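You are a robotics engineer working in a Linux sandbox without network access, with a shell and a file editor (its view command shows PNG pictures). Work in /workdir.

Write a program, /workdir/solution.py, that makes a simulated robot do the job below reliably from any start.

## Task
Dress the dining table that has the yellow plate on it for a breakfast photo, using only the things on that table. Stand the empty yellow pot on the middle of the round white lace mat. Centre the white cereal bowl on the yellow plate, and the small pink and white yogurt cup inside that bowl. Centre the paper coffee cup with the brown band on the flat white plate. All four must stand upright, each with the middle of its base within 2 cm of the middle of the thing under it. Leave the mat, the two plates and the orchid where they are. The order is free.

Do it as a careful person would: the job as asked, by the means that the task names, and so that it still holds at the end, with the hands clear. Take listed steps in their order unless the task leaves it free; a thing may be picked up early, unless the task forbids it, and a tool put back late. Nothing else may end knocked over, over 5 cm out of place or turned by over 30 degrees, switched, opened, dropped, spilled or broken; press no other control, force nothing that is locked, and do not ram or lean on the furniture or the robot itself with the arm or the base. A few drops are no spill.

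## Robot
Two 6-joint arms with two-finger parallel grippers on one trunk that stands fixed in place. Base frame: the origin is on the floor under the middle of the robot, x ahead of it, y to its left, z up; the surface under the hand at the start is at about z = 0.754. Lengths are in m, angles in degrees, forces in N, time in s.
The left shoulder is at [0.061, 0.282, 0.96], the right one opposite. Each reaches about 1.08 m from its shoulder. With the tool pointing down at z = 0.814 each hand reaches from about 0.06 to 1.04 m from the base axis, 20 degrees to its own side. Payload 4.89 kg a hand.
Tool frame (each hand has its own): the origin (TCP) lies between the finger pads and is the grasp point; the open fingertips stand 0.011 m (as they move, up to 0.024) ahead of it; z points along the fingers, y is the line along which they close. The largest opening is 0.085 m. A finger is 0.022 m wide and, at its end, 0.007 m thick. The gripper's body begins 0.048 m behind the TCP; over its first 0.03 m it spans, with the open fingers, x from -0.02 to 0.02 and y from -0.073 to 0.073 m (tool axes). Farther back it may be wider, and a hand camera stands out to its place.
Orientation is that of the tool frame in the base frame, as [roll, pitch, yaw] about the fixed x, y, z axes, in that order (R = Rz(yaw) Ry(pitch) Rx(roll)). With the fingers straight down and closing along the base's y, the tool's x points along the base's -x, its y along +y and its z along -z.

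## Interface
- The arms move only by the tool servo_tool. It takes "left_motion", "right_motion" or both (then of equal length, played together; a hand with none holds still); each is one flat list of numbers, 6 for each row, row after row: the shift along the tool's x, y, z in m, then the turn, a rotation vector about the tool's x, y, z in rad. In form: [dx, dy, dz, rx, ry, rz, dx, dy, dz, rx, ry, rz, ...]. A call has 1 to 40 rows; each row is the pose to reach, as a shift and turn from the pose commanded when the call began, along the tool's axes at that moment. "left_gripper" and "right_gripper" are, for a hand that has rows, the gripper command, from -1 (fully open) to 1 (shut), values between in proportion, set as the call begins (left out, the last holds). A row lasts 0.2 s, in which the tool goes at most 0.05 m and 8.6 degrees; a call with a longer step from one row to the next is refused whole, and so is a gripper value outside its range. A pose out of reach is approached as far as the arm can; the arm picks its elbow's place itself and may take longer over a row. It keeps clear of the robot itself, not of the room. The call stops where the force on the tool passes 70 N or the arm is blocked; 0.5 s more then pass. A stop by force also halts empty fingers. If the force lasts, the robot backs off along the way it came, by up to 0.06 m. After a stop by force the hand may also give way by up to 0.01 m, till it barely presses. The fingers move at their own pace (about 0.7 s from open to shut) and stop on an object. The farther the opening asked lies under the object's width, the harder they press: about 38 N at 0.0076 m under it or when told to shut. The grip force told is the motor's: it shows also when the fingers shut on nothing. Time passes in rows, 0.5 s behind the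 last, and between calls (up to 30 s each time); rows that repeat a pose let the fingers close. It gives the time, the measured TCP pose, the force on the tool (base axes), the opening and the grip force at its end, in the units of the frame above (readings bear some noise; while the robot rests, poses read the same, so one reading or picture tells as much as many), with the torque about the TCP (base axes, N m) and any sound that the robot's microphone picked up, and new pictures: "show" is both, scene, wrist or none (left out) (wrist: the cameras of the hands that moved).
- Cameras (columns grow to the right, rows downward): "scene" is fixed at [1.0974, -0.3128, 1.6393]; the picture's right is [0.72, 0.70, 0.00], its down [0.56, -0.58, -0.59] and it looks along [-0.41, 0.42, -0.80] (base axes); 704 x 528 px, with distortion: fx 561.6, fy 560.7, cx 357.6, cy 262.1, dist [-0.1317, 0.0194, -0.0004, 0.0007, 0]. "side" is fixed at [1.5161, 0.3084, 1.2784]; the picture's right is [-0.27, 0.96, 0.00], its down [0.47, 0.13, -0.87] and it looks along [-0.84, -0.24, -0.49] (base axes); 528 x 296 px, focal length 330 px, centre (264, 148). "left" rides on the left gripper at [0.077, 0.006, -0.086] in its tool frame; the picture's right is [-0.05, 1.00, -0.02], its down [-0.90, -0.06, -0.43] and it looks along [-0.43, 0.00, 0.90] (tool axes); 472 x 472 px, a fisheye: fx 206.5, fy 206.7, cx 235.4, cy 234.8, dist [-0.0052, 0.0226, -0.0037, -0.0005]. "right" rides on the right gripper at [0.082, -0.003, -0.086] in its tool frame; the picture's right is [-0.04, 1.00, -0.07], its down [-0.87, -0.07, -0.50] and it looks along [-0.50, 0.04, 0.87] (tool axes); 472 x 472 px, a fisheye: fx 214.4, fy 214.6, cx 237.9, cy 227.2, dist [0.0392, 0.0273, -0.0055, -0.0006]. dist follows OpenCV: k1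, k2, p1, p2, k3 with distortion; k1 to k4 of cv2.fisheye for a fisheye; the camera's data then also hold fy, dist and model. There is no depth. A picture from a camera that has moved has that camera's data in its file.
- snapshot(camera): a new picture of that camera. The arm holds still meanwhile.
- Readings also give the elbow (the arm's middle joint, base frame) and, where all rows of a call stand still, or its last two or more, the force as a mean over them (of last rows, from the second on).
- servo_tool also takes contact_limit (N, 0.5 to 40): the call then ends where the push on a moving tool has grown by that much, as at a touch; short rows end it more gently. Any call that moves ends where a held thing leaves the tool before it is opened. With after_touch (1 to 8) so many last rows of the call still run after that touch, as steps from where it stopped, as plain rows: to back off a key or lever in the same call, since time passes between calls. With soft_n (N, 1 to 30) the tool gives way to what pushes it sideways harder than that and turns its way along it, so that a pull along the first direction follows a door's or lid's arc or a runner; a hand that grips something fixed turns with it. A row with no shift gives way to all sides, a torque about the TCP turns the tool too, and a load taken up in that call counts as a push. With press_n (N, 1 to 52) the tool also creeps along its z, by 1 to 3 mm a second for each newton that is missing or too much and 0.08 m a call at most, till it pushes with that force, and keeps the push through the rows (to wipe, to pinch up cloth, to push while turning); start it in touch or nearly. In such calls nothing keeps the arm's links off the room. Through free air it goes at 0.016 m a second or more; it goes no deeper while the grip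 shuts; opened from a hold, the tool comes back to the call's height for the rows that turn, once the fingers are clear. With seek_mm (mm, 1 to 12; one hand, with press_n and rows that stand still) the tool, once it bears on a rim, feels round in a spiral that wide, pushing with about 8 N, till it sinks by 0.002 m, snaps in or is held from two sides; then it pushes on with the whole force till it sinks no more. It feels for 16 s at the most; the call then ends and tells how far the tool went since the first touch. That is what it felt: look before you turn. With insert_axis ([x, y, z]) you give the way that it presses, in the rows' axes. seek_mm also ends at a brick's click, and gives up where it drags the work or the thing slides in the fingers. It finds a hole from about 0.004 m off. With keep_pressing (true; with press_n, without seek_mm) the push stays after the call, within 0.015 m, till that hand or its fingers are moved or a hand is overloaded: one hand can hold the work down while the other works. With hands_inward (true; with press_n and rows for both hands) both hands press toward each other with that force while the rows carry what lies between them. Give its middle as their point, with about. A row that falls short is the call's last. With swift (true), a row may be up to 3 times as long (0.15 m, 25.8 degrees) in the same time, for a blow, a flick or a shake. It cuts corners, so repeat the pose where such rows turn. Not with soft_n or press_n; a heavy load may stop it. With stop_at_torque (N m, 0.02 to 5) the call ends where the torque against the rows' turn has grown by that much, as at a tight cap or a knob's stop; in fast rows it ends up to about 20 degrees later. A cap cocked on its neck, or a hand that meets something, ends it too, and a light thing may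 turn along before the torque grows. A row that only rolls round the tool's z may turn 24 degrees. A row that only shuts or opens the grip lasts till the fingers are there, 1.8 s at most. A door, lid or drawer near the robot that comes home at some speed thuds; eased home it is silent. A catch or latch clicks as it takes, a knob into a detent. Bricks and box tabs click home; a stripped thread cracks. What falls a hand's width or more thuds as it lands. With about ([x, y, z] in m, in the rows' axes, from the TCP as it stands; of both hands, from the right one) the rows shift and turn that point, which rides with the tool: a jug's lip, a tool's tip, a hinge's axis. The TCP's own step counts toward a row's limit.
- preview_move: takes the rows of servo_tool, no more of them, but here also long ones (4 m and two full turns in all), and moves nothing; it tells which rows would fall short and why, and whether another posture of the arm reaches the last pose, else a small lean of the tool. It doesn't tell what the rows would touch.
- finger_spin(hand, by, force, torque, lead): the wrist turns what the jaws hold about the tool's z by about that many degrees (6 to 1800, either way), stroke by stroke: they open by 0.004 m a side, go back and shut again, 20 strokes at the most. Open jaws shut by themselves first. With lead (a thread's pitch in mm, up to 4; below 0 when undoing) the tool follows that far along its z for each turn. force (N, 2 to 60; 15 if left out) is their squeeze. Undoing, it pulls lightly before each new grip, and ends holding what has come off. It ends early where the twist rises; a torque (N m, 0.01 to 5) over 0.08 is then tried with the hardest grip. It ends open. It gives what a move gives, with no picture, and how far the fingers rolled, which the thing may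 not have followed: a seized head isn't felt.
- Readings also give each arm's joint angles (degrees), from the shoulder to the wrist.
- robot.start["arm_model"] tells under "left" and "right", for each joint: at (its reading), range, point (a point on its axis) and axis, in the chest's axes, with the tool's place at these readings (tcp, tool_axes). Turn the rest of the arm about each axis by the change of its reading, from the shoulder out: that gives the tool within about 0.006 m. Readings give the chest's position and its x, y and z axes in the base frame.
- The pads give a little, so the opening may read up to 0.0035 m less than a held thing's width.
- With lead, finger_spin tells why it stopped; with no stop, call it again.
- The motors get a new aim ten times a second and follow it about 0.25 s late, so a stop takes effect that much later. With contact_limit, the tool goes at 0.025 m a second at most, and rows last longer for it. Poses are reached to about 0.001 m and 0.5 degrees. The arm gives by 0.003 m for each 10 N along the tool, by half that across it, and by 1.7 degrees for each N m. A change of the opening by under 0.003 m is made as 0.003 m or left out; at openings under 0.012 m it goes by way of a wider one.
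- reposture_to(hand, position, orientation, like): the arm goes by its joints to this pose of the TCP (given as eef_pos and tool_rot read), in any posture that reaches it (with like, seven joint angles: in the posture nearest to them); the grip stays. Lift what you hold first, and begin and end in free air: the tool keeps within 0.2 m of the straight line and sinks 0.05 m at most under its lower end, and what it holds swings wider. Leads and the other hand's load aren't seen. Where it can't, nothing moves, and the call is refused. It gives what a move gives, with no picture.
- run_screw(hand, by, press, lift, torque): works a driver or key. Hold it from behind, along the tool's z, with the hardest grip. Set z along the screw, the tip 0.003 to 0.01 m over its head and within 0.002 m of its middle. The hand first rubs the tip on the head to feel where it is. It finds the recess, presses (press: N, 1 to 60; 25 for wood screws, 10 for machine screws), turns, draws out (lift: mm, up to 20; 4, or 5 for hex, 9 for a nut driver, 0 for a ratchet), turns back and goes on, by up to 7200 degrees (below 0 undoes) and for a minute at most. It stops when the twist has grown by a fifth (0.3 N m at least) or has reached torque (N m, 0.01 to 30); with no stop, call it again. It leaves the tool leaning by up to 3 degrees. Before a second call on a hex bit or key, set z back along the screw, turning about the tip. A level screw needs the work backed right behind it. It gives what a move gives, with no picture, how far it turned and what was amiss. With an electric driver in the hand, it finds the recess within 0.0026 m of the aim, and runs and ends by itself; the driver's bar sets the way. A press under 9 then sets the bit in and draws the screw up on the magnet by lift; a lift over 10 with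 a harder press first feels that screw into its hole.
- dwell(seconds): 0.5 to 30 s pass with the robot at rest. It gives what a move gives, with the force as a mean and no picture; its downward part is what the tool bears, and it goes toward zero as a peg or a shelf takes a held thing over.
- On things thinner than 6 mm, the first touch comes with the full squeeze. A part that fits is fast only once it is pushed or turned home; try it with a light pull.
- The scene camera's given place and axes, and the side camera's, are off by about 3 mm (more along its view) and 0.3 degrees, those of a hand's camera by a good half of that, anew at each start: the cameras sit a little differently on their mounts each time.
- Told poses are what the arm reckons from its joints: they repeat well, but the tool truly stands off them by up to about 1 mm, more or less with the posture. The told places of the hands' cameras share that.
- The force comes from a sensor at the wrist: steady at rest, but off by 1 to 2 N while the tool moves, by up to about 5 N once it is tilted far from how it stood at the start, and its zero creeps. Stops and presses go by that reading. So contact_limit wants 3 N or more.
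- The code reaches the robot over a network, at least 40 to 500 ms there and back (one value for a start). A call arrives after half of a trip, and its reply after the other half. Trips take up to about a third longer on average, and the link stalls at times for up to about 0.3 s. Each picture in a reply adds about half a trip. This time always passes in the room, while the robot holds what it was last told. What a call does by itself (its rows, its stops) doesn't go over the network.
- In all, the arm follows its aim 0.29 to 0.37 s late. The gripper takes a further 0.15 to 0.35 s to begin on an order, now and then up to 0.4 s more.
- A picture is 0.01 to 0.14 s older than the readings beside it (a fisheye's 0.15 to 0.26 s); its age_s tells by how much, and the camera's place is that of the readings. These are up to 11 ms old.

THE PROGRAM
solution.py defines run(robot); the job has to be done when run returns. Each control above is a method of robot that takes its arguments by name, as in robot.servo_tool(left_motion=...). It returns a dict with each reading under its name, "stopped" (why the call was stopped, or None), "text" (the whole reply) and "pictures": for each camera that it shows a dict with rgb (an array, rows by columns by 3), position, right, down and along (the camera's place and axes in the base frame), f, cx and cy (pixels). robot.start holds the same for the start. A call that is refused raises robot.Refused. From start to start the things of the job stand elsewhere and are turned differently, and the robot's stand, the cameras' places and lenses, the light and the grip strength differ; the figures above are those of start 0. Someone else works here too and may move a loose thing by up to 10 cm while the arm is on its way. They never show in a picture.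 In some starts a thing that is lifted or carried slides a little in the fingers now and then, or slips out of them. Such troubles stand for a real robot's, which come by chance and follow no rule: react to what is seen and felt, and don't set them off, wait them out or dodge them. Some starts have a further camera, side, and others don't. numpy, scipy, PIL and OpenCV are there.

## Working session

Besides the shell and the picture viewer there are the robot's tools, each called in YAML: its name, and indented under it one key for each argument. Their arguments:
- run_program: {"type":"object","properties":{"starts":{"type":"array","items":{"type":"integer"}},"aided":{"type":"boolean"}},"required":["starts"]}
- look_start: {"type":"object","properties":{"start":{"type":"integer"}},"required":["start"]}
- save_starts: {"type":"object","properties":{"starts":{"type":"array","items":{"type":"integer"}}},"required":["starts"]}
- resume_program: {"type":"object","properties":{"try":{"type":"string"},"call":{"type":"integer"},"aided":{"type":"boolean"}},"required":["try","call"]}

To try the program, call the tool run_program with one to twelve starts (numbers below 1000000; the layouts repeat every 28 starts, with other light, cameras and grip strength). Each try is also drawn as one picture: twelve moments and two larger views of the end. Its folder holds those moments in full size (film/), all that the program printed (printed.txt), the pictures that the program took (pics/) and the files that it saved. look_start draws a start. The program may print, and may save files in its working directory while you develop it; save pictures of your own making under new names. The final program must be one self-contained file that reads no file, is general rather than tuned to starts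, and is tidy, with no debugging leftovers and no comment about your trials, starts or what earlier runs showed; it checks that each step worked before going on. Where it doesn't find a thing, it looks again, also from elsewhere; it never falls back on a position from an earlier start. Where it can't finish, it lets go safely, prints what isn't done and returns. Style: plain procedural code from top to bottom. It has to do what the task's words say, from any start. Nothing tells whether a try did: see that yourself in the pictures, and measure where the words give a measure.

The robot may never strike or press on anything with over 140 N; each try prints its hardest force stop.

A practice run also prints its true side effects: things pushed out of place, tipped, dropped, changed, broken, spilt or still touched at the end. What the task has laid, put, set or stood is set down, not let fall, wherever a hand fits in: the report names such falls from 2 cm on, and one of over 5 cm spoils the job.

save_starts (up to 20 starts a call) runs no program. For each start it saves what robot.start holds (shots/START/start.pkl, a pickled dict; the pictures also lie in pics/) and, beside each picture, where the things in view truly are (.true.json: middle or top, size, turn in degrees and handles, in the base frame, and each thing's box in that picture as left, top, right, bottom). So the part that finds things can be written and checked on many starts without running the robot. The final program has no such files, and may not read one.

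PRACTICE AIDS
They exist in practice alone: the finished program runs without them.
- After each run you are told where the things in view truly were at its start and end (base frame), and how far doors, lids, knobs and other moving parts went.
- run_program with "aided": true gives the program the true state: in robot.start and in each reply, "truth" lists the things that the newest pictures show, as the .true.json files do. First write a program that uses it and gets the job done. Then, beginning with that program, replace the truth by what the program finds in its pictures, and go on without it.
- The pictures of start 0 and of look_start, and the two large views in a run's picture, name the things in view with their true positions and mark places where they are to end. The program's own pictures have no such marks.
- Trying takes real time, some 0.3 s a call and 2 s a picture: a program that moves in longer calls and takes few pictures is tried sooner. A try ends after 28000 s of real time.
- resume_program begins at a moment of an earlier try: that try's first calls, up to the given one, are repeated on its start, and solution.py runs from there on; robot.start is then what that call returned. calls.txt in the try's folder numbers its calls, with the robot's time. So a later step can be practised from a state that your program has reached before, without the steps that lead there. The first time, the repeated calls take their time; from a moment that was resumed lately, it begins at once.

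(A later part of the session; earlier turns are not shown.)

```bash
cd /workdir && cat dev/p2_arm.py
```

```text
# ---------------------------------------------------------------- the arms' build
# A pose is a pair: the TCP's place and the tool's axes as the columns of a matrix.

def arm_sizes(start, hand):
    """The arm's base and link lengths, from the robot's own model."""
    model = start["arm_model"][hand]
    point, axis = np.array(model["point"]), np.array(model["axis"])
    across = axis[1] / np.linalg.norm(axis[1])
    return dict(base=start["chest position"] + point[0],
                upper=np.linalg.norm(np.cross(point[3] - point[1], across)),
                fore=np.linalg.norm(np.cross(point[4] - point[3], across)),
                aside=(point[6] - point[0]) @ across,
                wrist=abs((point[6] - point[5]) @ axis[5]),
                tool=abs((model["tcp"] - point[5]) @ axis[6]))


def posture(arm, pose, opening):
    """The arm at a pose: its stretch (1 is straight), the last joint's roll (degrees) and balls that cover it."""
    place, axes = pose
    wrist = place - arm["tool"] * axes[:, 2]
    x, y = (wrist - arm["base"])[:2]
    heading = np.arctan2(y, x) - np.arcsin(np.clip(arm["aside"] / np.hypot(x, y), -1, 1))
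    ahead, across = np.array([np.cos(heading), np.sin(heading), 0]), np.array([-np.sin(heading), np.cos(heading), 0])
    link = np.cross(axes[:, 2], across)
    link /= np.linalg.norm(link)
    roll = np.degrees(np.arctan2(link @ axes[:, 1], -link @ axes[:, 0]))
    knuckle = wrist - arm["wrist"] * link
    cuff = knuckle - arm["aside"] * across
    out, up = (cuff - arm["base"]) @ ahead, (cuff - arm["base"])[2]
    span = np.hypot(out, up)
    cosine = (arm["upper"] ** 2 + span ** 2 - arm["fore"] ** 2) / (2 * arm["upper"] * span)
    rise = np.arctan2(up, out) + np.arccos(np.clip(cosine, -1, 1))
    elbow = arm["base"] + arm["upper"] * (np.cos(rise) * ahead + np.sin(rise) * UP)
    half, tip = opening / 2, 0.024 - 0.013 * (opening / OPEN) ** 2
    finger = np.array([[0, half + 0.004, tip - 0.009, 0.013], [0, half + 0.005, tip - 0.027, 0.014],
                       [0, half + 0.012, tip - 0.05, 0.022], [0, 0.6 * half + 0.025, tip - 0.072, 0.026],
                       [0, 0.048, -0.075, 0.027]])
    gripper = np.vstack([finger, finger * [1, -1, 1, 1], GRIPPER_BODY])
    links = [(wrist, knuckle, 3, 0.052), (knuckle, cuff, 3, 0.052), (cuff, elbow, 9, 0.055),
             (elbow + arm["aside"] * across, arm["base"] + arm["aside"] * across, 8, 0.065)]
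    balls = [np.c_[place + gripper[:, :3] @ axes.T, gripper[:, 3]]]
    balls += [np.linspace(np.r_[first, radius], np.r_[last, radius], count) for first, last, count, radius in links]
    return span / (arm["upper"] + arm["fore"]), roll, np.vstack(balls)
```

```bash
cd /workdir && cat dev/p3_do.py
```

```text
def tool_pose(state, hand):
    place, angles = state["now"][hand + "_eef_pos"], state["now"][hand + "_tool_rot"]
    return np.array(place), Rotation.from_euler("xyz", angles, degrees=True).as_matrix()


def robot_balls(state):
    return np.vstack([posture(state["arms"][hand], tool_pose(state, hand), state["now"][hand + "_opening"])[2]
                      for hand in HANDS])


def wrist_roll(state, hand, pose):
    return posture(state["arms"][hand], pose, OPEN)[1]


def shifted(pose, shift):
    return pose[0] + shift, pose[1]


def rolled(pose, degrees):
    return pose[0], pose[1] @ Rotation.from_euler("z", degrees, degrees=True).as_matrix()


def between(first, last, share):
    turn = Rotation.from_matrix(first[1].T @ last[1]).as_rotvec()
    return first[0] + share * (last[0] - first[0]), first[1] @ Rotation.from_rotvec(share * turn).as_matrix()


def carried(model, before, after):
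    """A held thing's model once the tool has gone from one pose to another."""
    swing = after[1] @ before[1].T
    axis = swing @ model_axes(model)[:, 2]
    tilt = np.cross(UP, axis) / np.sinc(np.arccos(np.clip(axis[2], -0.999, 1)) / np.pi)
    return np.r_[after[0] + swing @ (model[:3] - before[0]), model[3:5], tilt[:2]]


# ---------------------------------------------------------------- keeping track of the things

def make_views(state, pictures):
    return [make_view(camera, picture, robot_balls(state), np.median(state["aims"].get(camera) or [[0, 0]], axis=0))
            for camera, picture in pictures.items()]


def look(state, hands):
    """New views from the fixed cameras and from those of some hands."""
    cameras = list(state["aims"]) + list(hands)
    return make_views(state, {camera: state["robot"].snapshot(camera=camera)["pictures"][camera] for camera in cameras})


def other_models(state, *names):
    return [model for name, model in state["things"].items() if name not in names]


def fit_standing(state, views, name, place):
    """Fit a thing that stands near a place, on the table or on whatever lies there."""
    shape = SHAPES[name]
    level, doubt, tilt = state["table"], state["table doubt"], 0.002
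    for under, model in state["things"].items():
        away = np.linalg.norm(model[:2] - place[:2])
        if name in JOBS and under != name and "floor" in SHAPES[under] and away < model[3] + 0.7 * shape["radius"]:
            level = max(level, model[2] + SHAPES[under]["floor"])
            if away > 0.2 * model[3]:
                doubt, tilt = 0.006, 0.15
    spread = np.r_[0.03, 0.03, doubt, shape["radius"] * shape["vary"], shape["height"] * shape["vary"], tilt, tilt]
    return fit_model(views, name, new_model(name, np.r_[place[:2], level]), spread, other_models(state, name))


def fit_lying(state, views, name, place, heading):
    """Fit a thing that lies on its side near a place, with its top toward a heading (rad)."""
    shape, way = SHAPES[name], np.array([np.cos(heading), np.sin(heading)])
    foot = np.r_[place[:2] - way * shape["height"] / 2, state["table"] + shape["radius"] * shape["wall"][0]]
    guess = np.r_[new_model(name, foot)[:5], -1.4 * way[1], 1.4 * way[0]]
    spread = np.array([0.03, 0.03, 0.008, 0.0007, 0.002, 0.3, 0.3])
    return fit_model(views, name, guess, spread, other_models(state, name))


def fit_held(state, views, hand, name):
    """Fit a thing in the fingers: as it last sat in them or, if that fits badly, slid down or swung about them."""
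    pose = tool_pose(state, hand)
    slides = [shifted(pose, -way * UP) for way in (0, 0.015, 0.03)]
    swings = Rotation.from_euler("xy", [(12, 0), (-12, 0), (0, 15), (0, -15)], degrees=True).as_matrix()
    spread = np.array([0.01, 0.01, 0.01, 0.0002, 0.0005, 0.12, 0.12])
    fits = []
    for seat in slides + [(pose[0], pose[1] @ swing) for swing in swings]:
        guess = carried(state["things"][name], pose, seat)
        fits.append(fit_model(views, name, guess, spread, other_models(state, name)))
        if confidence(fits[0][1]) > 0.7:
            break
    return max(fits, key=lambda fit: confidence(fit[1]) + 0.05 * (fit is fits[0]))


def learn_aims(state, support):
    """Where a hand's camera saw a thing well, note how far the fixed cameras were off."""
    good = [(view, shift) for view, points, share, shift in support if points > 40 and share > 0.8]
    if any(view["camera"] in HANDS for view, _ in good):
        for view, shift in good:
            if view["camera"] not in HANDS:
                state["aims"][view["camera"]].append(view["aim"] + shift)


def credit(state, name, fit):
    """The confidence in a fit, less what it loses for lying farther from the last sighting than things get moved."""
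    model, support = fit
    jump = 0 if name in state["lost"] else np.linalg.norm(model[:2] - state["things"].get(name, model)[:2])
    return confidence(support) - 0.15 * ramp(jump, 0.01, 0.025) - 0.4 * ramp(jump, 0.12, 0.3)


def update(state, views, names=tuple(SHAPES)):
    """Find things in the views, where they were or else anywhere, and note which of them are not seen."""
    for name in names:
        last = state["things"].get(name)
        fits = [] if last is None else [fit_standing(state, views, name, last)]
        if last is None or credit(state, name, fits[0]) < 0.75:
            places = likely_places(views, name, state["table"])
            fits += [fit_standing(state, views, name, place) for place in places]
            if "wall" in SHAPES[name] and last is not None and (name in state["lost"] or leaning(last) > TOPPLED):
                places.append(model_points(last, np.array([[0, 0, 0.5]]))[0])
                fits += [fit_lying(state, views, name, place, heading)
                         for place in places for heading in np.radians(range(0, 360, 30))]
        model, support = max(fits, key=lambda fit: credit(state, name, fit))
        state["seen"][name] = credit(state, name, (model, support)) >= SEEN
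        if state["seen"][name]:
            state["things"][name] = model
            learn_aims(state, support)


def survey(state, views):
    """Find all things, and the table's height from their feet."""
    update(state, views)
    update(state, views)
    if len(state["things"]) >= 3:
        state["table"] = np.median([model[2] for model in state["things"].values()])
        state["table doubt"] = 0.002


def off_centre(state, name):
    return np.linalg.norm(state["things"][name][:2] - state["things"][JOBS[name]][:2])


def in_place(state, name):
    """Whether a thing is seen to stand upright on the middle of its base."""
    seen = state["seen"][name] and state["seen"][JOBS[name]]
    return seen and off_centre(state, name) < CENTRED and leaning(state["things"][name]) < UPRIGHT


# ---------------------------------------------------------------- planning

def clearance(balls, models):
    """The least gap between balls and the models, taken as solid cylinders."""
    gaps = [np.ones(len(balls))]
    for model in models:
        x, y, z = ((balls[:, :3] - model[:3]) @ model_axes(model)).T
        gaps.append(np.hypot(np.maximum(np.hypot(x, y) - model[3], 0), z - np.clip(z, 0, model[4])))
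    return (np.min(gaps, axis=0) - balls[:, 3]).min()


def way_in(state, pose):
    """The poses by which the hand comes to a thing and leaves it: one above all things, one just off the thing."""
    near = shifted(pose, -0.06 * pose[1][:, 2])
    return shifted(near, UP * max(0.04, state["table"] + 0.2 - near[0][2])), near


def strain(state, hand, name, pose, foot):
    """How awkward it is to take or leave a thing at a pose; infinite where it is out of reach or too tight.

    The arm has to miss all other things but those under the thing's foot.
    """
    neighbours = [model for model in other_models(state, name) if np.linalg.norm(model[:2] - foot[:2]) > model[3]]
    worst = 0.0
    for step in (pose,) + way_in(state, pose):
        stretch, roll, balls = posture(state["arms"][hand], step, GRIPS[name]["opening"])
        if not 0.38 < stretch < 0.998 or abs(roll) > 160 or step[1][2, 2] > -0.4:
            return np.inf
        gap = clearance(balls, neighbours)
        if gap < 0.0 or (balls[:, 2] - balls[:, 3]).min() < state["table"] - 0.004:
            return np.inf
        reach = 2 * ramp(stretch, 0.9, 1.0) ** 2 + 8 * ramp(stretch, 0.98, 1.0) + ramp(stretch, 0.55, 0.38) ** 2
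        worst = max(worst, reach + 3 * ramp(gap, 0.035, 0.0) ** 2 + 0.3 * (roll / 160) ** 2)
    return worst


def grasp_pose(name, model, around, pitch, flip, tip=0):
    """The tool's pose on a thing: at an angle around its rim, and pitched about the line on which the fingers close."""
    grip = GRIPS[name]
    along_wall = Rotation.from_euler("ZYZ", [around, 180 + grip["lean"] + tip, 90], degrees=True)
    axes = (along_wall * Rotation.from_euler("YZ", [pitch, flip], degrees=True)).as_matrix()
    mark = np.array([[np.radians(around), grip["out"], 1 - grip["depth"] / model[4]]])
    return model_points(model, mark)[0], model_axes(model) @ axes


def plan_release(state, hand, name, pose):
    """The cost and the tool's pose of the easiest way to stand a thing, held at pose, on the middle of its base."""
    model = state["things"][name]
    goal = state["things"][JOBS[name]][:3] + UP * SHAPES[JOBS[name]]["floor"]
    best = (np.inf, None)
    for turn in range(-105, 106, 15):
        swing = Rotation.from_euler("z", turn, degrees=True).as_matrix() @ model_axes(model).T
        release = (goal + swing @ (pose[0] - model[:3]), swing @ pose[1])
        cost = strain(state, hand, name, release, goal) + abs(turn) / 200
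        if cost < best[0] and abs(wrist_roll(state, hand, release) - wrist_roll(state, hand, pose)) < 140:
            best = (cost, release)
    return best


def plan_grasp(state, name):
    """The hand and the grasp (around, pitch, flip, tip) that suit both ends of the way best, or None."""
    model, options = state["things"][name], []
    for hand in HANDS:
        for grasp in itertools.product(range(0, 360, 15), range(-50, 51, 10), (0, 180), GRIPS[name]["tips"]):
            pose = grasp_pose(name, model, *grasp)
            cost = strain(state, hand, name, pose, model[:3]) + (grasp[1] / 40) ** 2 + grasp[3] / 10
            cost += sum(abs((grasp[0] - around + 180) % 360 - 180) < 25 for around in state["missed"][name])
            if not GRIPS[name]["out"]:  # with its side of the tool raised, the hand's camera sees little but the lid
                cost += 3 * max(pose[1][2, 0], 0)
            options.append((cost, hand, grasp))
    least, best = np.inf, None
    for cost, hand, grasp in sorted(options):
        if cost >= least:
            break
        cost += plan_release(state, hand, name, grasp_pose(name, model, *grasp[:3]))[0]
        if cost < least:
            least, best = cost, (hand, grasp)
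    return best


def carry_height(state, hand, name, goal):
    """The lowest TCP height at which the arm and what it holds pass clear of everything on the way to above a pose."""
    pose = tool_pose(state, hand)
    around = np.linspace(0, 2 * np.pi, 16, endpoint=False)
    hull = np.vstack([mark_rows(around, 0.85, 0), mark_rows(around, 1, 1)])
    height = pose[0][2] - state["things"][name][2] + state["table"]
    for share in np.linspace(0, 1, 6):
        place, axes = between(pose, goal, share)
        while height < state["table"] + 0.3:
            step = (np.r_[place[:2], height], axes)
            load = np.c_[model_points(carried(state["things"][name], pose, step), hull), np.zeros(len(hull))]
            balls = np.vstack([load, posture(state["arms"][hand], step, state["now"][hand + "_opening"])[2]])
            if min(clearance(balls, other_models(state, name)), load[:, 2].min() - state["table"]) > 0.015:
                break
            height += 0.002
    return height


# ---------------------------------------------------------------- moving

def servo(state, hand, rows, **options):
    state["now"] = state["robot"].servo_tool(**{hand + "_motion": rows.ravel().tolist()}, **options)
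    if state["now"].get("heard"):
        print(f"Something may have come to harm; the microphone heard: {state['now']['heard']}.")


def move(state, hand, goal, speed=0.2, **options):
    """Take the tool straight to a pose, easing in and out. Tells whether it got there without a stop."""
    pose = tool_pose(state, hand)
    shift, turn = (goal[0] - pose[0]) @ pose[1], Rotation.from_matrix(pose[1].T @ goal[1]).as_rotvec()
    count = 2 + int(1.5 * max(np.linalg.norm(shift), 0.3 * np.linalg.norm(turn)) / (0.2 * speed))
    if count > 39:
        return all(move(state, hand, between(pose, goal, share), speed, **options) for share in (0.5, 1))
    share = np.r_[np.arange(1, count + 1) / count, 1]
    servo(state, hand, np.outer(share ** 2 * (3 - 2 * share), np.r_[shift, turn]), **options)
    return not state["now"]["stopped"] and np.linalg.norm(tool_pose(state, hand)[0] - goal[0]) < 0.01


def set_fingers(state, hand, opening):
    servo(state, hand, np.zeros((3, 6)), **{hand + "_gripper": float(1 - 2 * min(opening, OPEN) / OPEN)})


def travel(state, hand, goal):
    """Take the empty hand to a pose above all things, turning the wrist the way that its joint allows."""
    pose = tool_pose(state, hand)
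    if pose[0][2] < state["table"] + 0.18:
        move(state, hand, shifted(pose, UP * (state["table"] + 0.2 - pose[0][2])), 0.12)
        pose = tool_pose(state, hand)
    first, last = wrist_roll(state, hand, pose), wrist_roll(state, hand, goal)
    if abs(first - last) > 90:
        middle = between(rolled(pose, (last - first) / 2), rolled(goal, (first - last) / 2), 0.5)
        move(state, hand, middle)
    return move(state, hand, goal)


def park(state, hand):
    """Take a hand to its own side, out of the other's way."""
    base = state["arms"][hand]["base"]
    place = np.array([base[0] + 0.42, 1.15 * base[1], state["table"] + 0.33])
    if np.linalg.norm(tool_pose(state, hand)[0] - place) > 0.02:
        travel(state, hand, (place, DOWN))


def make_room(state, hand):
    park(state, HANDS[1 - HANDS.index(hand)])


def look_from(state, hand, heading, distance):
    """Views with one hand held high over the table, on a heading (rad) and at a distance from its arm's base."""
    ahead = np.array([np.cos(heading), np.sin(heading)])
    place = state["arms"][hand]["base"][:2] + np.clip(distance, 0.55, 0.85) * ahead
    axes = Rotation.from_euler("yz", [np.radians(-20), heading]).as_matrix() @ DOWN
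    make_room(state, hand)
    travel(state, hand, (np.r_[place, state["table"] + 0.27], axes))
    return look(state, [hand])


def seek(state, name):
    """Look from other places for a thing that is not seen: first where it last was, then all over the table."""
    posts = [(hand, heading, 0.7) for heading in (-0.3, 0.3) for hand in HANDS]
    if name in state["things"]:
        ways = {hand: state["things"][name][:2] - state["arms"][hand]["base"][:2] for hand in HANDS}
        hand = min(HANDS, key=lambda hand: np.linalg.norm(ways[hand]))
        x, y = ways[hand]
        posts = [(hand, np.arctan2(y, x) + aside, np.hypot(x, y) - 0.06) for aside in (-0.12, 0.18)] + posts
    for post in posts:
        if not state["seen"][name]:
            update(state, look_from(state, *post))
            state["lost"].add(name)
    state["lost"].discard(name)
    return state["seen"][name]


# ---------------------------------------------------------------- taking, carrying, setting down

def holding(state, hand):
    """Whether the fingers press on something other than each other."""
    return state["now"][hand + "_opening"] > 0.0012 and state["now"][hand + "_grip_force"] > 0.4


def squeeze(state, hand, name):
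    """Grip a thing, and tell whether it is held.

    A rim is pinched shut. Round a whole thing the fingers close afresh, a little more each time, until they press
    enough: with the least force that carries it, and a little harder at each new go.
    """
    if GRIPS[name]["out"]:
        set_fingers(state, hand, 0.0)
        return holding(state, hand) and state["now"][hand + "_opening"] < 0.025
    enough = np.clip(state["squeeze"] + 0.3, *GENTLE)
    for opening in 2 * state["things"][name][3] - np.arange(0, 0.016, 0.0005):
        set_fingers(state, hand, opening)
        if state["now"][hand + "_grip_force"] > enough:
            state["squeeze"] = state["now"][hand + "_grip_force"]
            return True
        set_fingers(state, hand, opening + 0.005)
    return False


def withdraw(state, hand, name):
    """Open the fingers and draw the hand back and up."""
    set_fingers(state, hand, GRIPS[name]["opening"])
    state["held"] = None
    above, near = way_in(state, tool_pose(state, hand))
    move(state, hand, near, 0.08)
    move(state, hand, above)


def take(state, hand, name, grasp):
    """Come to a thing, looking at it afresh at each stage, and grip it. Tells whether it is held."""
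    planned = state["things"][name]
    make_room(state, hand)
    set_fingers(state, hand, GRIPS[name]["opening"])
    for stage, go in enumerate((travel, move)):
        if not go(state, hand, way_in(state, grasp_pose(name, state["things"][name], *grasp))[stage]):
            return False
        update(state, look(state, [hand]))
        pose = grasp_pose(name, state["things"][name], *grasp)
        moved = np.linalg.norm(state["things"][name][:2] - planned[:2]) > 0.015
        if moved or in_place(state, name):
            return False
        if not state["seen"][name] or np.isinf(strain(state, hand, name, pose, planned[:3])):
            state["missed"][name].append(grasp[0])
            return False
    aimed = state["things"][name]
    if move(state, hand, pose, 0.06, contact_limit=5):
        update(state, look(state, [hand]), [name])
        if state["seen"][name] and np.linalg.norm(state["things"][name][:2] - aimed[:2]) < 0.008:
            state["held"] = (hand, name, pose)
            if squeeze(state, hand, name):
                state["things"][name] = carried(state["things"][name], grasp_pose(name, aimed, *grasp[:3]), pose)
                return True
    state["missed"][name].append(grasp[0])
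    withdraw(state, hand, name)
    return False


def move_held(state, hand, name, goal, speed, **options):
    """Move with a thing in the hand, and its model along with it."""
    before = tool_pose(state, hand)
    arrived = move(state, hand, goal, speed, **options)
    state["things"][name] = carried(state["things"][name], before, tool_pose(state, hand))
    return arrived


def over_rim(state, hand, name):
    """How far the TCP is above a thing's rim."""
    model = state["things"][name]
    return (tool_pose(state, hand)[0] - model[:3]) @ model_axes(model)[:, 2] - model[4]


def secure(state, hand, name):
    """Whether a thing sits about as deep in the fingers as it was taken."""
    return over_rim(state, hand, name) + GRIPS[name]["depth"] < GRIPS[name]["slack"]


def check_hold(state, hand, name):
    """See how a thing sits in the fingers and where its base is now. Tells whether it is felt or seen to be held."""
    views = look(state, [hand])
    model, support = fit_held(state, views, hand, name)
    seen = confidence(support) >= SEEN
    if seen:
        state["things"][name] = model
    update(state, views, [JOBS[name]])
    return holding(state, hand) or (seen and over_rim(state, hand, name) < 0.011)


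def carry(state, hand, name, goal):
    """Carry the held thing to above a pose, no higher than it needs to go. Tells whether it came along.

    It goes in strides with a look after each, so that a thing which slides down is raised before it ploughs on.
    """
    first = tool_pose(state, hand)
    count = 1 + int(np.linalg.norm(goal[0][:2] - first[0][:2]) / GRIPS[name]["stride"])
    for share in np.arange(1, count + 1) / count:
        pose, step = tool_pose(state, hand), between(first, goal, share)
        height = carry_height(state, hand, name, step)
        hanging, rise = state["things"][name][2] - state["table"], height - pose[0][2]
        if hanging < SHORT_FALL < hanging + rise and not secure(state, hand, name):
            return False
        for place, axes in [pose, step] if rise > 0.005 else [step]:
            if not move_held(state, hand, name, (np.r_[place[:2], height], axes), 0.1):
                return False
        if not check_hold(state, hand, name):
            return False
    return True


def lift(state, hand, name):
    """Lift a thing a little, and right it if it lay on its side. Tells whether it then sits well in the fingers."""
    pose, model = tool_pose(state, hand), state["things"][name]
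    steps = [shifted(pose, 0.018 * UP)]
    if leaning(model) > TOPPLED:
        place = pose[0] + (0.015 + model[4] - model[3]) * UP
        steps = [(place, pose[1]), (place, model_axes(model).T @ pose[1])]
    lifted = all(move_held(state, hand, name, step, 0.1) for step in steps)
    return lifted and check_hold(state, hand, name) and secure(state, hand, name)


def deliver(state, hand, name):
    """Bring the held thing upright over its base, unless that has left its own place. Tells whether it is there."""
    for tolerance in (0.003, 0.003, 0.004, 0.006, 0.009, CENTRED):
        if JOBS[name] in JOBS and off_centre(state, JOBS[name]) > 1.5 * CENTRED:
            break
        model = state["things"][name]
        if max(off_centre(state, name), leaning(model) * max(model[3:5])) < tolerance:
            return True
        release = plan_release(state, hand, name, tool_pose(state, hand))[1]
        if release is None or not carry(state, hand, name, release):
            break
    return False


def set_down(state, hand, name, level):
    """Lower the held thing until it bears, at about a level, and leave it there.

    A touch well above the level has to show twice. The eased fingers dip, which strips off a wall that clings to
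    them, and rise only a little until the thing is seen to stay behind.
    """
    for _ in range(2):
        goal = shifted(tool_pose(state, hand), UP * (level - 0.01 - state["things"][name][2]))
        move_held(state, hand, name, goal, 0.025, contact_limit=4)
        if state["things"][name][2] < level + 0.006 or not check_hold(state, hand, name):
            break
    pose = tool_pose(state, hand)
    set_fingers(state, hand, state["now"][hand + "_opening"] + 0.01)
    for dip in (0.005, 0.01, 0.01):
        move(state, hand, shifted(pose, dip * pose[1][:, 2]), 0.05, contact_limit=3)
        set_fingers(state, hand, GRIPS[name]["opening"])
        move(state, hand, shifted(pose, -0.025 * pose[1][:, 2]), 0.08)
        update(state, look(state, [hand]), [name])
        if state["seen"][name]:
            break


def put_back(state, hand, name, origin):
    """Stand a held thing on the table: right below if that is bare, else where it was taken."""
    model = state["things"][name]
    if any(np.linalg.norm(other[:2] - model[:2]) < other[3] + model[3] for other in other_models(state, name)):
        carry(state, hand, name, origin)
    set_down(state, hand, name, state["table"])


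def put_in_place(state, name):
    """One go at standing a thing on its base. It ends with the hand empty and a look at the outcome."""
    plan = plan_grasp(state, name)
    if plan is None:
        update(state, look(state, HANDS))
        return
    hand, grasp = plan
    if take(state, hand, name, grasp):
        if lift(state, hand, name) and deliver(state, hand, name):
            set_down(state, hand, name, state["things"][JOBS[name]][2] + SHAPES[JOBS[name]]["floor"])
        elif check_hold(state, hand, name):
            put_back(state, *state["held"])
        else:
            print(f"The {name} slipped out of the fingers.")
        withdraw(state, hand, name)
    update(state, look(state, [hand]))


def dress_table(state):
    """Work through the jobs, clear the hands, check the whole table, and go over it again if need be."""
    for _ in range(3):
        for name, under in JOBS.items():
            for _ in range(4):
                ready = seek(state, name) and seek(state, under) and (under not in JOBS or in_place(state, under))
                if not ready or in_place(state, name):
                    break
                put_in_place(state, name)
        for hand in HANDS:
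            park(state, hand)
        update(state, look(state, HANDS))
        if all(in_place(state, name) for name in JOBS):
            break


def run(robot):
    start = robot.start
    state = {
        "robot": robot,
        "now": start,  # the newest readings
        "arms": {hand: arm_sizes(start, hand) for hand in HANDS},
        "aims": {camera: [] for camera in start["pictures"] if camera not in HANDS},  # fixed cameras' errors (px)
        "table": 0.754,  # its nominal height, until the pictures tell better
        "table doubt": 0.01,
        "things": {},  # each thing's model where it was last seen
        "seen": {},  # whether the newest look confirmed it
        "lost": set(),  # things being sought all over the table
        "missed": {name: [] for name in JOBS},  # angles at which a grasp failed
        "squeeze": 0.0,  # the force with which the yogurt was last taken
        "held": None,  # the hand, what it grips and the pose at which it took that
    }
    survey(state, make_views(state, start["pictures"]))
    try:
        dress_table(state)
    except robot.Refused as refusal:
        print(f"The robot refused a call: {refusal}")
        if state["held"]:
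            hand, name, origin = state["held"]
            put_back(state, hand, name, origin)
            withdraw(state, hand, name)
    undone = [name for name in JOBS if not in_place(state, name)]
    for name in undone:
        print(f"Not done: the {name} is not seen to stand upright on the middle of the {JOBS[name]}.")
    if not undone:
        print("The table is dressed.")
```

run_program:
  starts: [203,204,205,206,207,208,209,210,211,212,213,214]

```text
start 203: the program ran to its end; ended at 317 s after 315 calls; force stops 0; side effects: none; picture: runs/078_start203/film.png
truly, at the start (base frame, m): short crock middle [0.79, -0.284, 0.814], turned -180.0 degrees; plastic lace doily middle [0.958, -0.139, 0.76], turned -180.0 degrees; cereal bowl middle [1.057, 0.117, 0.784], turned -180.0 degrees; waffle plate middle [0.813, 0.131, 0.767], turned -180.0 degrees; yogurt cup middle [0.938, 0.288, 0.79], turned -180.0 degrees; paper coffee cup middle [0.589, -0.265, 0.814], turned -180.0 degrees; breakfast plate middle [0.664, -0.057, 0.767], turned -180.0 degrees
truly, at the end (base frame, m): short crock middle [0.957, -0.139, 0.815], turned 175.0 degrees; plastic lace doily middle [0.958, -0.139, 0.76], turned -180.0 degrees; cereal bowl middle [0.815, 0.132, 0.788], turned 176.0 degrees; waffle plate middle [0.813, 0.131, 0.767], turned -180.0 degrees; yogurt cup middle [0.815, 0.131, 0.798], turned -180.0 degrees; paper coffee cup middle [0.664, -0.057, 0.818], turned -176.0 degrees; breakfast plate middle [0.664, -0.057, 0.767], turned -180.0 degrees
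The table is dressed.

start 204: the program ran to its end; ended at 347 s after 309 calls; force stops 0; side effects: none; picture: runs/078_start204/film.png
truly, at the start (base frame, m): short crock middle [0.804, -0.232, 0.819], turned -177.0 degrees; plastic lace doily middle [0.963, -0.078, 0.765], turned -177.0 degrees; cereal bowl middle [1.048, 0.183, 0.789], turned -177.0 degrees; waffle plate middle [0.804, 0.184, 0.772], turned -177.0 degrees; yogurt cup middle [0.92, 0.347, 0.796], turned -177.0 degrees; paper coffee cup middle [0.601, -0.223, 0.819], turned -177.0 degrees; breakfast plate middle [0.666, -0.012, 0.772], turned -177.0 degrees
truly, at the end (base frame, m): short crock middle [0.961, -0.079, 0.82], turned -177.0 degrees; plastic lace doily middle [0.963, -0.078, 0.765], turned -177.0 degrees; cereal bowl middle [0.804, 0.184, 0.793], turned -180.0 degrees; waffle plate middle [0.805, 0.185, 0.772], turned -177.0 degrees; yogurt cup middle [0.803, 0.183, 0.804], turned -179.0 degrees; paper coffee cup middle [0.666, -0.014, 0.823], turned -176.0 degrees; breakfast plate middle [0.666, -0.012, 0.772], turned -177.0 degrees
The table is dressed.

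start 205: the program ran to its end; ended at 314 s after 335 calls; force stops 0; side effects: none; picture: runs/078_start205/film.png
truly, at the start (base frame, m): short crock middle [0.776, -0.156, 0.813], turned -174.0 degrees; plastic lace doily middle [0.926, 0.007, 0.758], turned -173.0 degrees; cereal bowl middle [0.996, 0.272, 0.782], turned -174.0 degrees; waffle plate middle [0.752, 0.259, 0.765], turned -174.0 degrees; yogurt cup middle [0.858, 0.429, 0.789], turned -174.0 degrees; paper coffee cup middle [0.573, -0.159, 0.812], turned -174.0 degrees; breakfast plate middle [0.625, 0.056, 0.765], turned -174.0 degrees
truly, at the end (base frame, m): short crock middle [0.926, 0.008, 0.814], turned -173.0 degrees; plastic lace doily middle [0.926, 0.007, 0.758], turned -173.0 degrees; cereal bowl middle [0.751, 0.261, 0.786], turned -169.0 degrees; waffle plate middle [0.752, 0.259, 0.765], turned -174.0 degrees; yogurt cup middle [0.751, 0.259, 0.797], turned -171.0 degrees; paper coffee cup middle [0.626, 0.055, 0.816], turned -174.0 degrees; breakfast plate middle [0.626, 0.056, 0.765], turned -174.0 degrees
The table is dressed.

start 206: the program ran to its end; ended at 263 s after 315 calls; force stops 0; side effects: none; picture: runs/078_start206/film.png
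truly, at the start (base frame, m): short crock middle [0.829, -0.165, 0.816], turned -175.0 degrees; plastic lace doily middle [0.983, -0.005, 0.759], turned -175.0 degrees; cereal bowl middle [1.06, 0.258, 0.784], turned -175.0 degrees; waffle plate middle [0.816, 0.251, 0.767], turned -175.0 degrees; yogurt cup middle [0.926, 0.418, 0.79], turned -175.0 degrees; paper coffee cup middle [0.626, -0.163, 0.813], turned -175.0 degrees; breakfast plate middle [0.684, 0.051, 0.767], turned -175.0 degrees
truly, at the end (base frame, m): short crock middle [0.983, -0.005, 0.817], turned -174.0 degrees; plastic lace doily middle [0.983, -0.005, 0.759], turned -175.0 degrees; cereal bowl middle [0.816, 0.251, 0.788], turned -175.0 degrees; waffle plate middle [0.816, 0.251, 0.767], turned -175.0 degrees; yogurt cup middle [0.818, 0.251, 0.798], turned -177.0 degrees; paper coffee cup middle [0.683, 0.05, 0.817], turned -178.0 degrees; breakfast plate middle [0.684, 0.051, 0.767], turned -175.0 degrees
The table is dressed.

start 207: the program ran to its end; ended at 351 s after 327 calls; force stops 0; side effects: none; picture: runs/078_start207/film.png
truly, at the start (base frame, m): short crock middle [0.777, 0.286, 0.824], turned -142.0 degrees; plastic lace doily middle [0.819, 0.504, 0.764], turned -142.0 degrees; cereal bowl middle [0.74, 0.767, 0.788], turned -142.0 degrees; waffle plate middle [0.539, 0.628, 0.771], turned -142.0 degrees; yogurt cup middle [0.54, 0.828, 0.794], turned -142.0 degrees; paper coffee cup middle [0.606, 0.177, 0.817], turned -142.0 degrees; breakfast plate middle [0.538, 0.388, 0.771], turned -142.0 degrees
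truly, at the end (base frame, m): short crock middle [0.82, 0.504, 0.825], turned -136.0 degrees; plastic lace doily middle [0.819, 0.504, 0.764], turned -142.0 degrees; cereal bowl middle [0.539, 0.628, 0.792], turned -147.0 degrees; waffle plate middle [0.539, 0.628, 0.771], turned -142.0 degrees; yogurt cup middle [0.538, 0.629, 0.802], turned -142.0 degrees; paper coffee cup middle [0.541, 0.387, 0.821], turned -147.0 degrees; breakfast plate middle [0.538, 0.388, 0.771], turned -142.0 degrees
The table is dressed.

start 208: the program ran to its end; ended at 271 s after 303 calls; force stops 0; side effects: none; picture: runs/078_start208/film.png
truly, at the start (base frame, m): short crock middle [0.757, -0.31, 0.804], turned 179.0 degrees; plastic lace doily middle [0.928, -0.169, 0.749], turned 179.0 degrees; cereal bowl middle [1.034, 0.084, 0.774], turned 179.0 degrees; waffle plate middle [0.791, 0.104, 0.757], turned 179.0 degrees; yogurt cup middle [0.919, 0.258, 0.78], turned 179.0 degrees; paper coffee cup middle [0.556, -0.286, 0.803], turned 179.0 degrees; breakfast plate middle [0.637, -0.08, 0.757], turned 179.0 degrees
truly, at the end (base frame, m): short crock middle [0.929, -0.17, 0.805], turned 176.0 degrees; plastic lace doily middle [0.928, -0.169, 0.749], turned 179.0 degrees; cereal bowl middle [0.792, 0.104, 0.778], turned 173.0 degrees; waffle plate middle [0.791, 0.104, 0.757], turned 179.0 degrees; yogurt cup middle [0.792, 0.101, 0.788], turned 179.0 degrees; paper coffee cup middle [0.636, -0.08, 0.807], turned 179.0 degrees; breakfast plate middle [0.637, -0.08, 0.757], turned 179.0 degrees
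The table is dressed.

start 209: the program ran to its end; ended at 277 s after 312 calls; force stops 0; side effects: none; picture: runs/078_start209/film.png
truly, at the start (base frame, m): short crock middle [0.763, 0.347, 0.825], turned -139.0 degrees; plastic lace doily middle [0.795, 0.567, 0.763], turned -139.0 degrees; cereal bowl middle [0.703, 0.825, 0.788], turned -139.0 degrees; waffle plate middle [0.509, 0.677, 0.771], turned -139.0 degrees; yogurt cup middle [0.501, 0.877, 0.794], turned -139.0 degrees; paper coffee cup middle [0.598, 0.23, 0.817], turned -139.0 degrees; breakfast plate middle [0.519, 0.437, 0.771], turned -139.0 degrees
truly, at the end (base frame, m): short crock middle [0.795, 0.567, 0.826], turned -139.0 degrees; plastic lace doily middle [0.795, 0.567, 0.763], turned -139.0 degrees; cereal bowl middle [0.51, 0.677, 0.792], turned -139.0 degrees; waffle plate middle [0.509, 0.677, 0.771], turned -139.0 degrees; yogurt cup middle [0.511, 0.678, 0.802], turned -138.0 degrees; paper coffee cup middle [0.521, 0.435, 0.821], turned -137.0 degrees; breakfast plate middle [0.519, 0.437, 0.771], turned -139.0 degrees
The table is dressed.

start 210: the program ran to its end; ended at 370 s after 314 calls; force stops 0; side effects: none; picture: runs/078_start210/film.png
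truly, at the start (base frame, m): short crock middle [0.806, 0.275, 0.817], turned -139.0 degrees; plastic lace doily middle [0.838, 0.495, 0.763], turned -139.0 degrees; cereal bowl middle [0.746, 0.753, 0.787], turned -139.0 degrees; waffle plate middle [0.552, 0.605, 0.77], turned -139.0 degrees; yogurt cup middle [0.544, 0.805, 0.794], turned -139.0 degrees; paper coffee cup middle [0.64, 0.158, 0.817], turned -139.0 degrees; breakfast plate middle [0.562, 0.365, 0.77], turned -139.0 degrees
truly, at the end (base frame, m): short crock middle [0.838, 0.494, 0.818], turned -141.0 degrees; plastic lace doily middle [0.838, 0.495, 0.763], turned -139.0 degrees; cereal bowl middle [0.551, 0.606, 0.791], turned -140.0 degrees; waffle plate middle [0.552, 0.605, 0.77], turned -139.0 degrees; yogurt cup middle [0.549, 0.605, 0.802], turned -136.0 degrees; paper coffee cup middle [0.563, 0.365, 0.821], turned -135.0 degrees; breakfast plate middle [0.562, 0.365, 0.77], turned -139.0 degrees
The table is dressed.

start 211: the program ran to its end; ended at 340 s after 326 calls; force stops 0; side effects: none; picture: runs/078_start211/film.png
truly, at the start (base frame, m): short crock middle [0.795, 0.337, 0.819], turned -136.0 degrees; plastic lace doily middle [0.813, 0.558, 0.761], turned -136.0 degrees; cereal bowl middle [0.705, 0.81, 0.786], turned -136.0 degrees; waffle plate middle [0.521, 0.65, 0.769], turned -136.0 degrees; yogurt cup middle [0.5, 0.849, 0.792], turned -136.0 degrees; paper coffee cup middle [0.637, 0.209, 0.815], turned -136.0 degrees; breakfast plate middle [0.546, 0.411, 0.769], turned -136.0 degrees
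truly, at the end (base frame, m): short crock middle [0.813, 0.558, 0.82], turned -135.0 degrees; plastic lace doily middle [0.813, 0.558, 0.761], turned -136.0 degrees; cereal bowl middle [0.52, 0.65, 0.789], turned -137.0 degrees; waffle plate middle [0.521, 0.65, 0.769], turned -135.0 degrees; yogurt cup middle [0.521, 0.65, 0.8], turned -135.0 degrees; paper coffee cup middle [0.547, 0.411, 0.819], turned -146.0 degrees; breakfast plate middle [0.546, 0.411, 0.769], turned -135.0 degrees
The table is dressed.

start 212: the program ran to its end; ended at 401 s after 305 calls; force stops 0; side effects: none; picture: runs/078_start212/film.png
truly, at the start (base frame, m): short crock middle [0.781, -0.313, 0.812], turned 178.0 degrees; plastic lace doily middle [0.953, -0.173, 0.751], turned 178.0 degrees; cereal bowl middle [1.06, 0.08, 0.776], turned 178.0 degrees; waffle plate middle [0.817, 0.102, 0.759], turned 178.0 degrees; yogurt cup middle [0.946, 0.255, 0.782], turned 178.0 degrees; paper coffee cup middle [0.581, -0.288, 0.805], turned 178.0 degrees; breakfast plate middle [0.662, -0.082, 0.759], turned 178.0 degrees
truly, at the end (base frame, m): short crock middle [0.955, -0.172, 0.813], turned 178.0 degrees; plastic lace doily middle [0.953, -0.173, 0.751], turned 178.0 degrees; cereal bowl middle [0.817, 0.102, 0.78], turned 176.0 degrees; waffle plate middle [0.817, 0.102, 0.759], turned 178.0 degrees; yogurt cup middle [0.816, 0.101, 0.79], turned 178.0 degrees; paper coffee cup middle [0.663, -0.082, 0.809], turned -178.0 degrees; breakfast plate middle [0.662, -0.082, 0.759], turned 178.0 degrees
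The table is dressed.

start 213: the program ran to its end; ended at 267 s after 321 calls; force stops 0; side effects: none; picture: runs/078_start213/film.png
truly, at the start (base frame, m): short crock middle [0.822, -0.235, 0.819], turned -175.0 degrees; plastic lace doily middle [0.975, -0.075, 0.764], turned -175.0 degrees; cereal bowl middle [1.051, 0.189, 0.789], turned -175.0 degrees; waffle plate middle [0.807, 0.181, 0.772], turned -175.0 degrees; yogurt cup middle [0.916, 0.348, 0.795], turned -175.0 degrees; paper coffee cup middle [0.619, -0.234, 0.818], turned -175.0 degrees; breakfast plate middle [0.675, -0.02, 0.772], turned -175.0 degrees
truly, at the end (base frame, m): short crock middle [0.978, -0.073, 0.82], turned -176.0 degrees; plastic lace doily middle [0.975, -0.075, 0.764], turned -175.0 degrees; cereal bowl middle [0.805, 0.179, 0.792], turned -173.0 degrees; waffle plate middle [0.806, 0.181, 0.772], turned -175.0 degrees; yogurt cup middle [0.805, 0.178, 0.803], turned -175.0 degrees; paper coffee cup middle [0.676, -0.02, 0.822], turned -169.0 degrees; breakfast plate middle [0.675, -0.021, 0.772], turned -175.0 degrees
The table is dressed.

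start 214: the program ran to its end; ended at 314 s after 315 calls; force stops 0; side effects: none; picture: runs/078_start214/film.png
truly, at the start (base frame, m): short crock middle [0.774, -0.212, 0.805], turned -175.0 degrees; plastic lace doily middle [0.929, -0.053, 0.75], turned -175.0 degrees; cereal bowl middle [1.005, 0.211, 0.775], turned -175.0 degrees; waffle plate middle [0.761, 0.204, 0.758], turned -175.0 degrees; yogurt cup middle [0.871, 0.371, 0.781], turned -175.0 degrees; paper coffee cup middle [0.572, -0.21, 0.804], turned -175.0 degrees; breakfast plate middle [0.629, 0.004, 0.758], turned -175.0 degrees
truly, at the end (base frame, m): short crock middle [0.93, -0.051, 0.806], turned -173.0 degrees; plastic lace doily middle [0.929, -0.053, 0.75], turned -175.0 degrees; cereal bowl middle [0.762, 0.204, 0.778], turned -170.0 degrees; waffle plate middle [0.761, 0.204, 0.758], turned -175.0 degrees; yogurt cup middle [0.762, 0.203, 0.789], turned -175.0 degrees; paper coffee cup middle [0.624, 0.001, 0.808], turned -179.0 degrees; breakfast plate middle [0.626, 0.003, 0.758], turned -174.0 degrees
The table is dressed.
```

View /workdir/runs/078_start214/film.png

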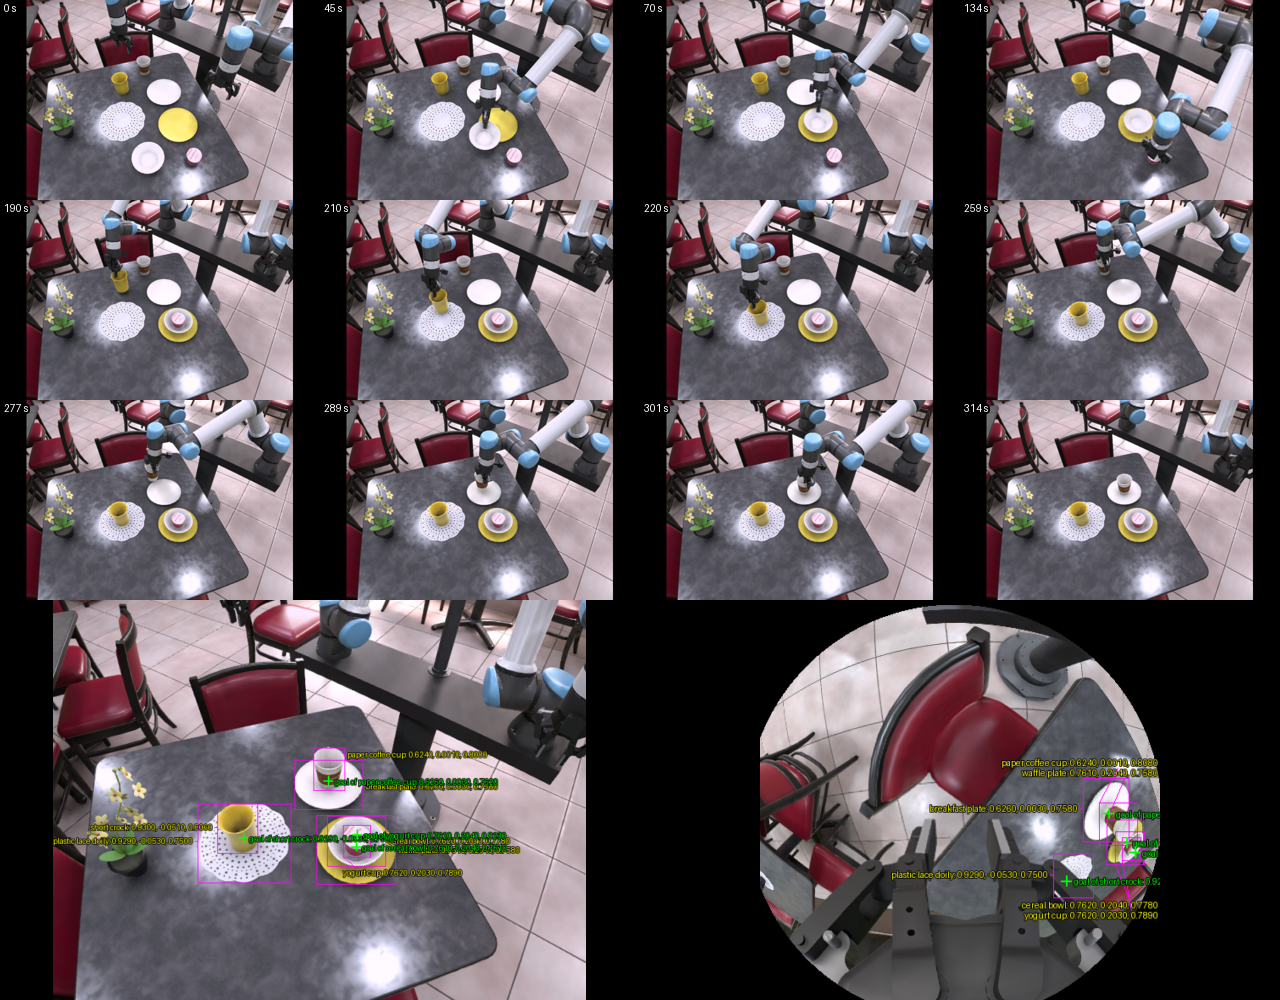

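```bash
cd /workdir && cmp solution.py dev/clean.py && echo same && cp solution.py dev/final_078.py && ls runs/078_start203 runs/078_start203/film && for d in runs/078_start*; do echo "$d: $(cat $d/printed.txt | tr '\n' '|')"; done; grep -nE "open\(|imwrite|pickle|truth|np\.load|sleep|import " solution.py
```

```text
same
runs/078_start203:
calls.txt
film
film.png
pics
printed.txt
solution.py

runs/078_start203/film:
00_0s.png
01_47s.png
02_90s.png
03_117s.png
04_179s.png
05_205s.png
06_222s.png
07_260s.png
08_278s.png
09_287s.png
10_303s.png
11_317s.png
runs/078_start203: The table is dressed.|
runs/078_start204: The table is dressed.|
runs/078_start205: The table is dressed.|
runs/078_start206: The table is dressed.|
runs/078_start207: The table is dressed.|
runs/078_start208: The table is dressed.|
runs/078_start209: The table is dressed.|
runs/078_start210: The table is dressed.|
runs/078_start211: The table is dressed.|
runs/078_start212: The table is dressed.|
runs/078_start213: The table is dressed.|
runs/078_start214: The table is dressed.|
6:import itertools
8:import cv2
9:import numpy as np
10:from scipy.spatial.transform import Rotation
```

```bash
cd /workdir && cmp solution.py runs/078_start214/solution.py && echo "file on disk is the one that ran"; ls runs | sed -E 's/_start.*//' | uniq -c | awk '$1>=6{printf "%s(%s) ", $2, $1}'; echo; for s in $(seq 100 123) $(seq 143 202); do for d in runs/*_start$s; do r=$(grep -hE "Not done|harm|slipped|refused|heard" $d/printed.txt 2>/dev/null | cut -c1-110 | sort | uniq -c | tr -s ' ' | tr '\n' '|'); [ -n "$r" ] && echo "$d: $r"; done; done | cut -c1-300; echo; for s in 100 112 143 155 167 179 191; do ls -d runs/*_start$s | tr '\n' ' '; echo; done
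```

```text
file on disk is the one that ran
008(12) 032(12) 045(12) 048(8) 054(6) 057(6) 058(12) 059(12) 062(12) 063(12) 072(12) 078(12) 
runs/045_start119:  1 Not done: the bowl is not seen to stand upright on the middle of the yellow plate.| 1 Not done: the yogurt is not seen to stand upright on the middle of the bowl.|
runs/058_start154:  1 The yogurt slipped out of the fingers.|
runs/059_start164:  1 Something may have come to harm; the microphone heard: crack.|
runs/063_start188:  1 Something may have come to harm; the microphone heard: crack.|
runs/068_start188:  1 Something may have come to harm; the microphone heard: crack.|
runs/072_start193:  1 Not done: the yogurt is not seen to stand upright on the middle of the bowl.| 1 The yogurt slipped out of the fingers.|

runs/032_start100 
runs/045_start112 
runs/058_start143 
runs/059_start155 
runs/062_start167 
runs/063_start179 
runs/072_start191 
```

```bash
cd /workdir && for d in runs/032_start* runs/045_start*; do echo "$d: $(tail -n 1 $d/printed.txt | cut -c1-100) $(grep -ciE 'crack|thud' $d/calls.txt $d/printed.txt | cut -d: -f2 | tr '\n' ' ')"; done; ls -d runs/03[3-9]_* runs/04[0-4]_* | tr '\n' ' '; echo; grep -liE "crack" runs/03[2-9]_*/printed.txt runs/04[0-7]_*/printed.txt
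```

```text
runs/032_start100: bowl | sq True 0.0036 50.0 | SLID bowl [-3. -2.  3.] [ 3. -3.] 0.91 | yogurt | sq True 0.0689 5.2 |  0 0 
runs/032_start101: bowl | look 2 bowl moved [ 0.069 -0.016] | bowl | sq True 0.0065 48.9 | yogurt | sq True 0.0663 6.5  0 0 
runs/032_start102: bowl | sq True 0.0031 22.7 | yogurt | sq True 0.0669 3.8 | SLID yogurt [  0.   1. -17.] [-2. -1.] 0. 0 0 
runs/032_start103: bowl | sq True 0.0032 51.5 | SLID bowl [-3. -5.  2.] [ 3. -0.] 0.94 | yogurt | sq True 0.0655 4.9 |  0 0 
runs/032_start104: bowl | sq True 0.0044 61.2 | yogurt | sq True 0.0655 4.6 | pot | cup | cpu 17 0 0 
runs/032_start105: bowl | sq True 0.0055 85.9 | yogurt | sq True 0.0653 5.7 | pot | cup | cpu 18 0 0 
runs/032_start106: bowl | sq True 0.0048 23.8 | yogurt | sq True 0.0676 3.7 | pot | cup | cpu 17 0 0 
runs/032_start107: bowl | sq True 0.0029 57.0 | yogurt | sq True 0.0659 7.4 | pot | SLID pot [4. 4. 3.] [ 3. -2.] 0.66  0 0 
runs/032_start108: bowl | sq True 0.0034 89.1 | SLID bowl [-4.  3.  2.] [-1. -2.] 0.73 | yogurt | t 86.6 HEARD crack |  0 1 
runs/032_start109: bowl | sq True 0.0043 18.6 | yogurt | sq True 0.0677 3.2 | pot | cup | cpu 18 0 0 
runs/032_start110: bowl | look 2 bowl moved [0.057 0.06 ] | bowl | sq True 0.0059 56.8 | yogurt | sq True 0.0648 8.6 |  0 0 
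runs/032_start111: bowl | sq True 0.0053 21.8 | SLID bowl [-5.  1.  2.] [ 1. -1.] 0.94 | yogurt | sq True 0.0651 4.1 |  0 0 
runs/045_start112: bowl | sq True 0.0029 42.5 | SLID bowl [ 1. -4.  3.] [ 3. -1.] 0.94 | yogurt | sq True 0.066 13.1 |  0 0 
runs/045_start113: bowl | sq True 0.0051 59.1 | yogurt | look 8 yogurt moved [0.076 0.001] | yogurt | sq True 0.0688 2. 0 0 
runs/045_start114: bowl | sq True 0.0055 86.6 | yogurt | sq True 0.0665 3.7 | pot | look 16 cup moved [-0.002 -0.015] | 0 0 
runs/045_start115: bowl | sq True 0.0056 40.1 | yogurt | sq True 0.0643 11.3 | pot | cup | cpu 23 0 0 
runs/045_start116: bowl | sq True 0.0048 65.6 | yogurt | sq True 0.0668 1.9 | pot | cup | cpu 24 0 0 
runs/045_start117: bowl | sq True 0.0029 80.9 | yogurt | sq True 0.0688 3.4 | pot | SLID pot [ 1. -5.  3.] [-3. -2.] 0. 0 0 
runs/045_start118: bowl | sq True 0.0028 77.6 | yogurt | sq True 0.0664 2.5 | SLID yogurt [-1. -2. -7.] [-0. -2.] 0.41  0 0 
runs/045_start119: bowl | look 2 bowl moved [ 0.044 -0.087] | bowl NOPLAN | bowl | t 34.8 move failed short | bowl NOPL 0 0 
runs/045_start120: look_from ['bowl'] | bowl | sq True 0.0055 38.9 | yogurt | sq True 0.0655 10.5 | pot | cup | cpu 25 0 0 
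runs/045_start121: bowl | sq True 0.0026 66.1 | SLID bowl [-4.  3.  2.] [-0. -2.] 0.89 | yogurt | sq True 0.0677 3.0 |  0 0 
runs/045_start122: bowl | sq True 0.004 91.2 | SLID bowl [-3. -5.  2.] [ 2. -0.] 0.88 | yogurt | sq True 0.0671 2.9 | p 0 0 
runs/045_start123: bowl | sq True 0.0035 46.7 | SLID bowl [ 5. -1.  1.] [-1.  3.] 0.89 | yogurt | sq True 0.0668 7.2 |  0 0 
runs/033_start102 runs/034_start108 runs/035_start7 runs/036_start7 runs/037_start7 runs/038_start108 runs/039_start7 runs/040_start108 runs/041_start102 runs/042_start108 runs/043_start7 runs/044_start103 
runs/032_start108/printed.txt
runs/035_start7/printed.txt
runs/036_start7/printed.txt
runs/037_start7/printed.txt
runs/038_start108/printed.txt
runs/039_start7/printed.txt
```

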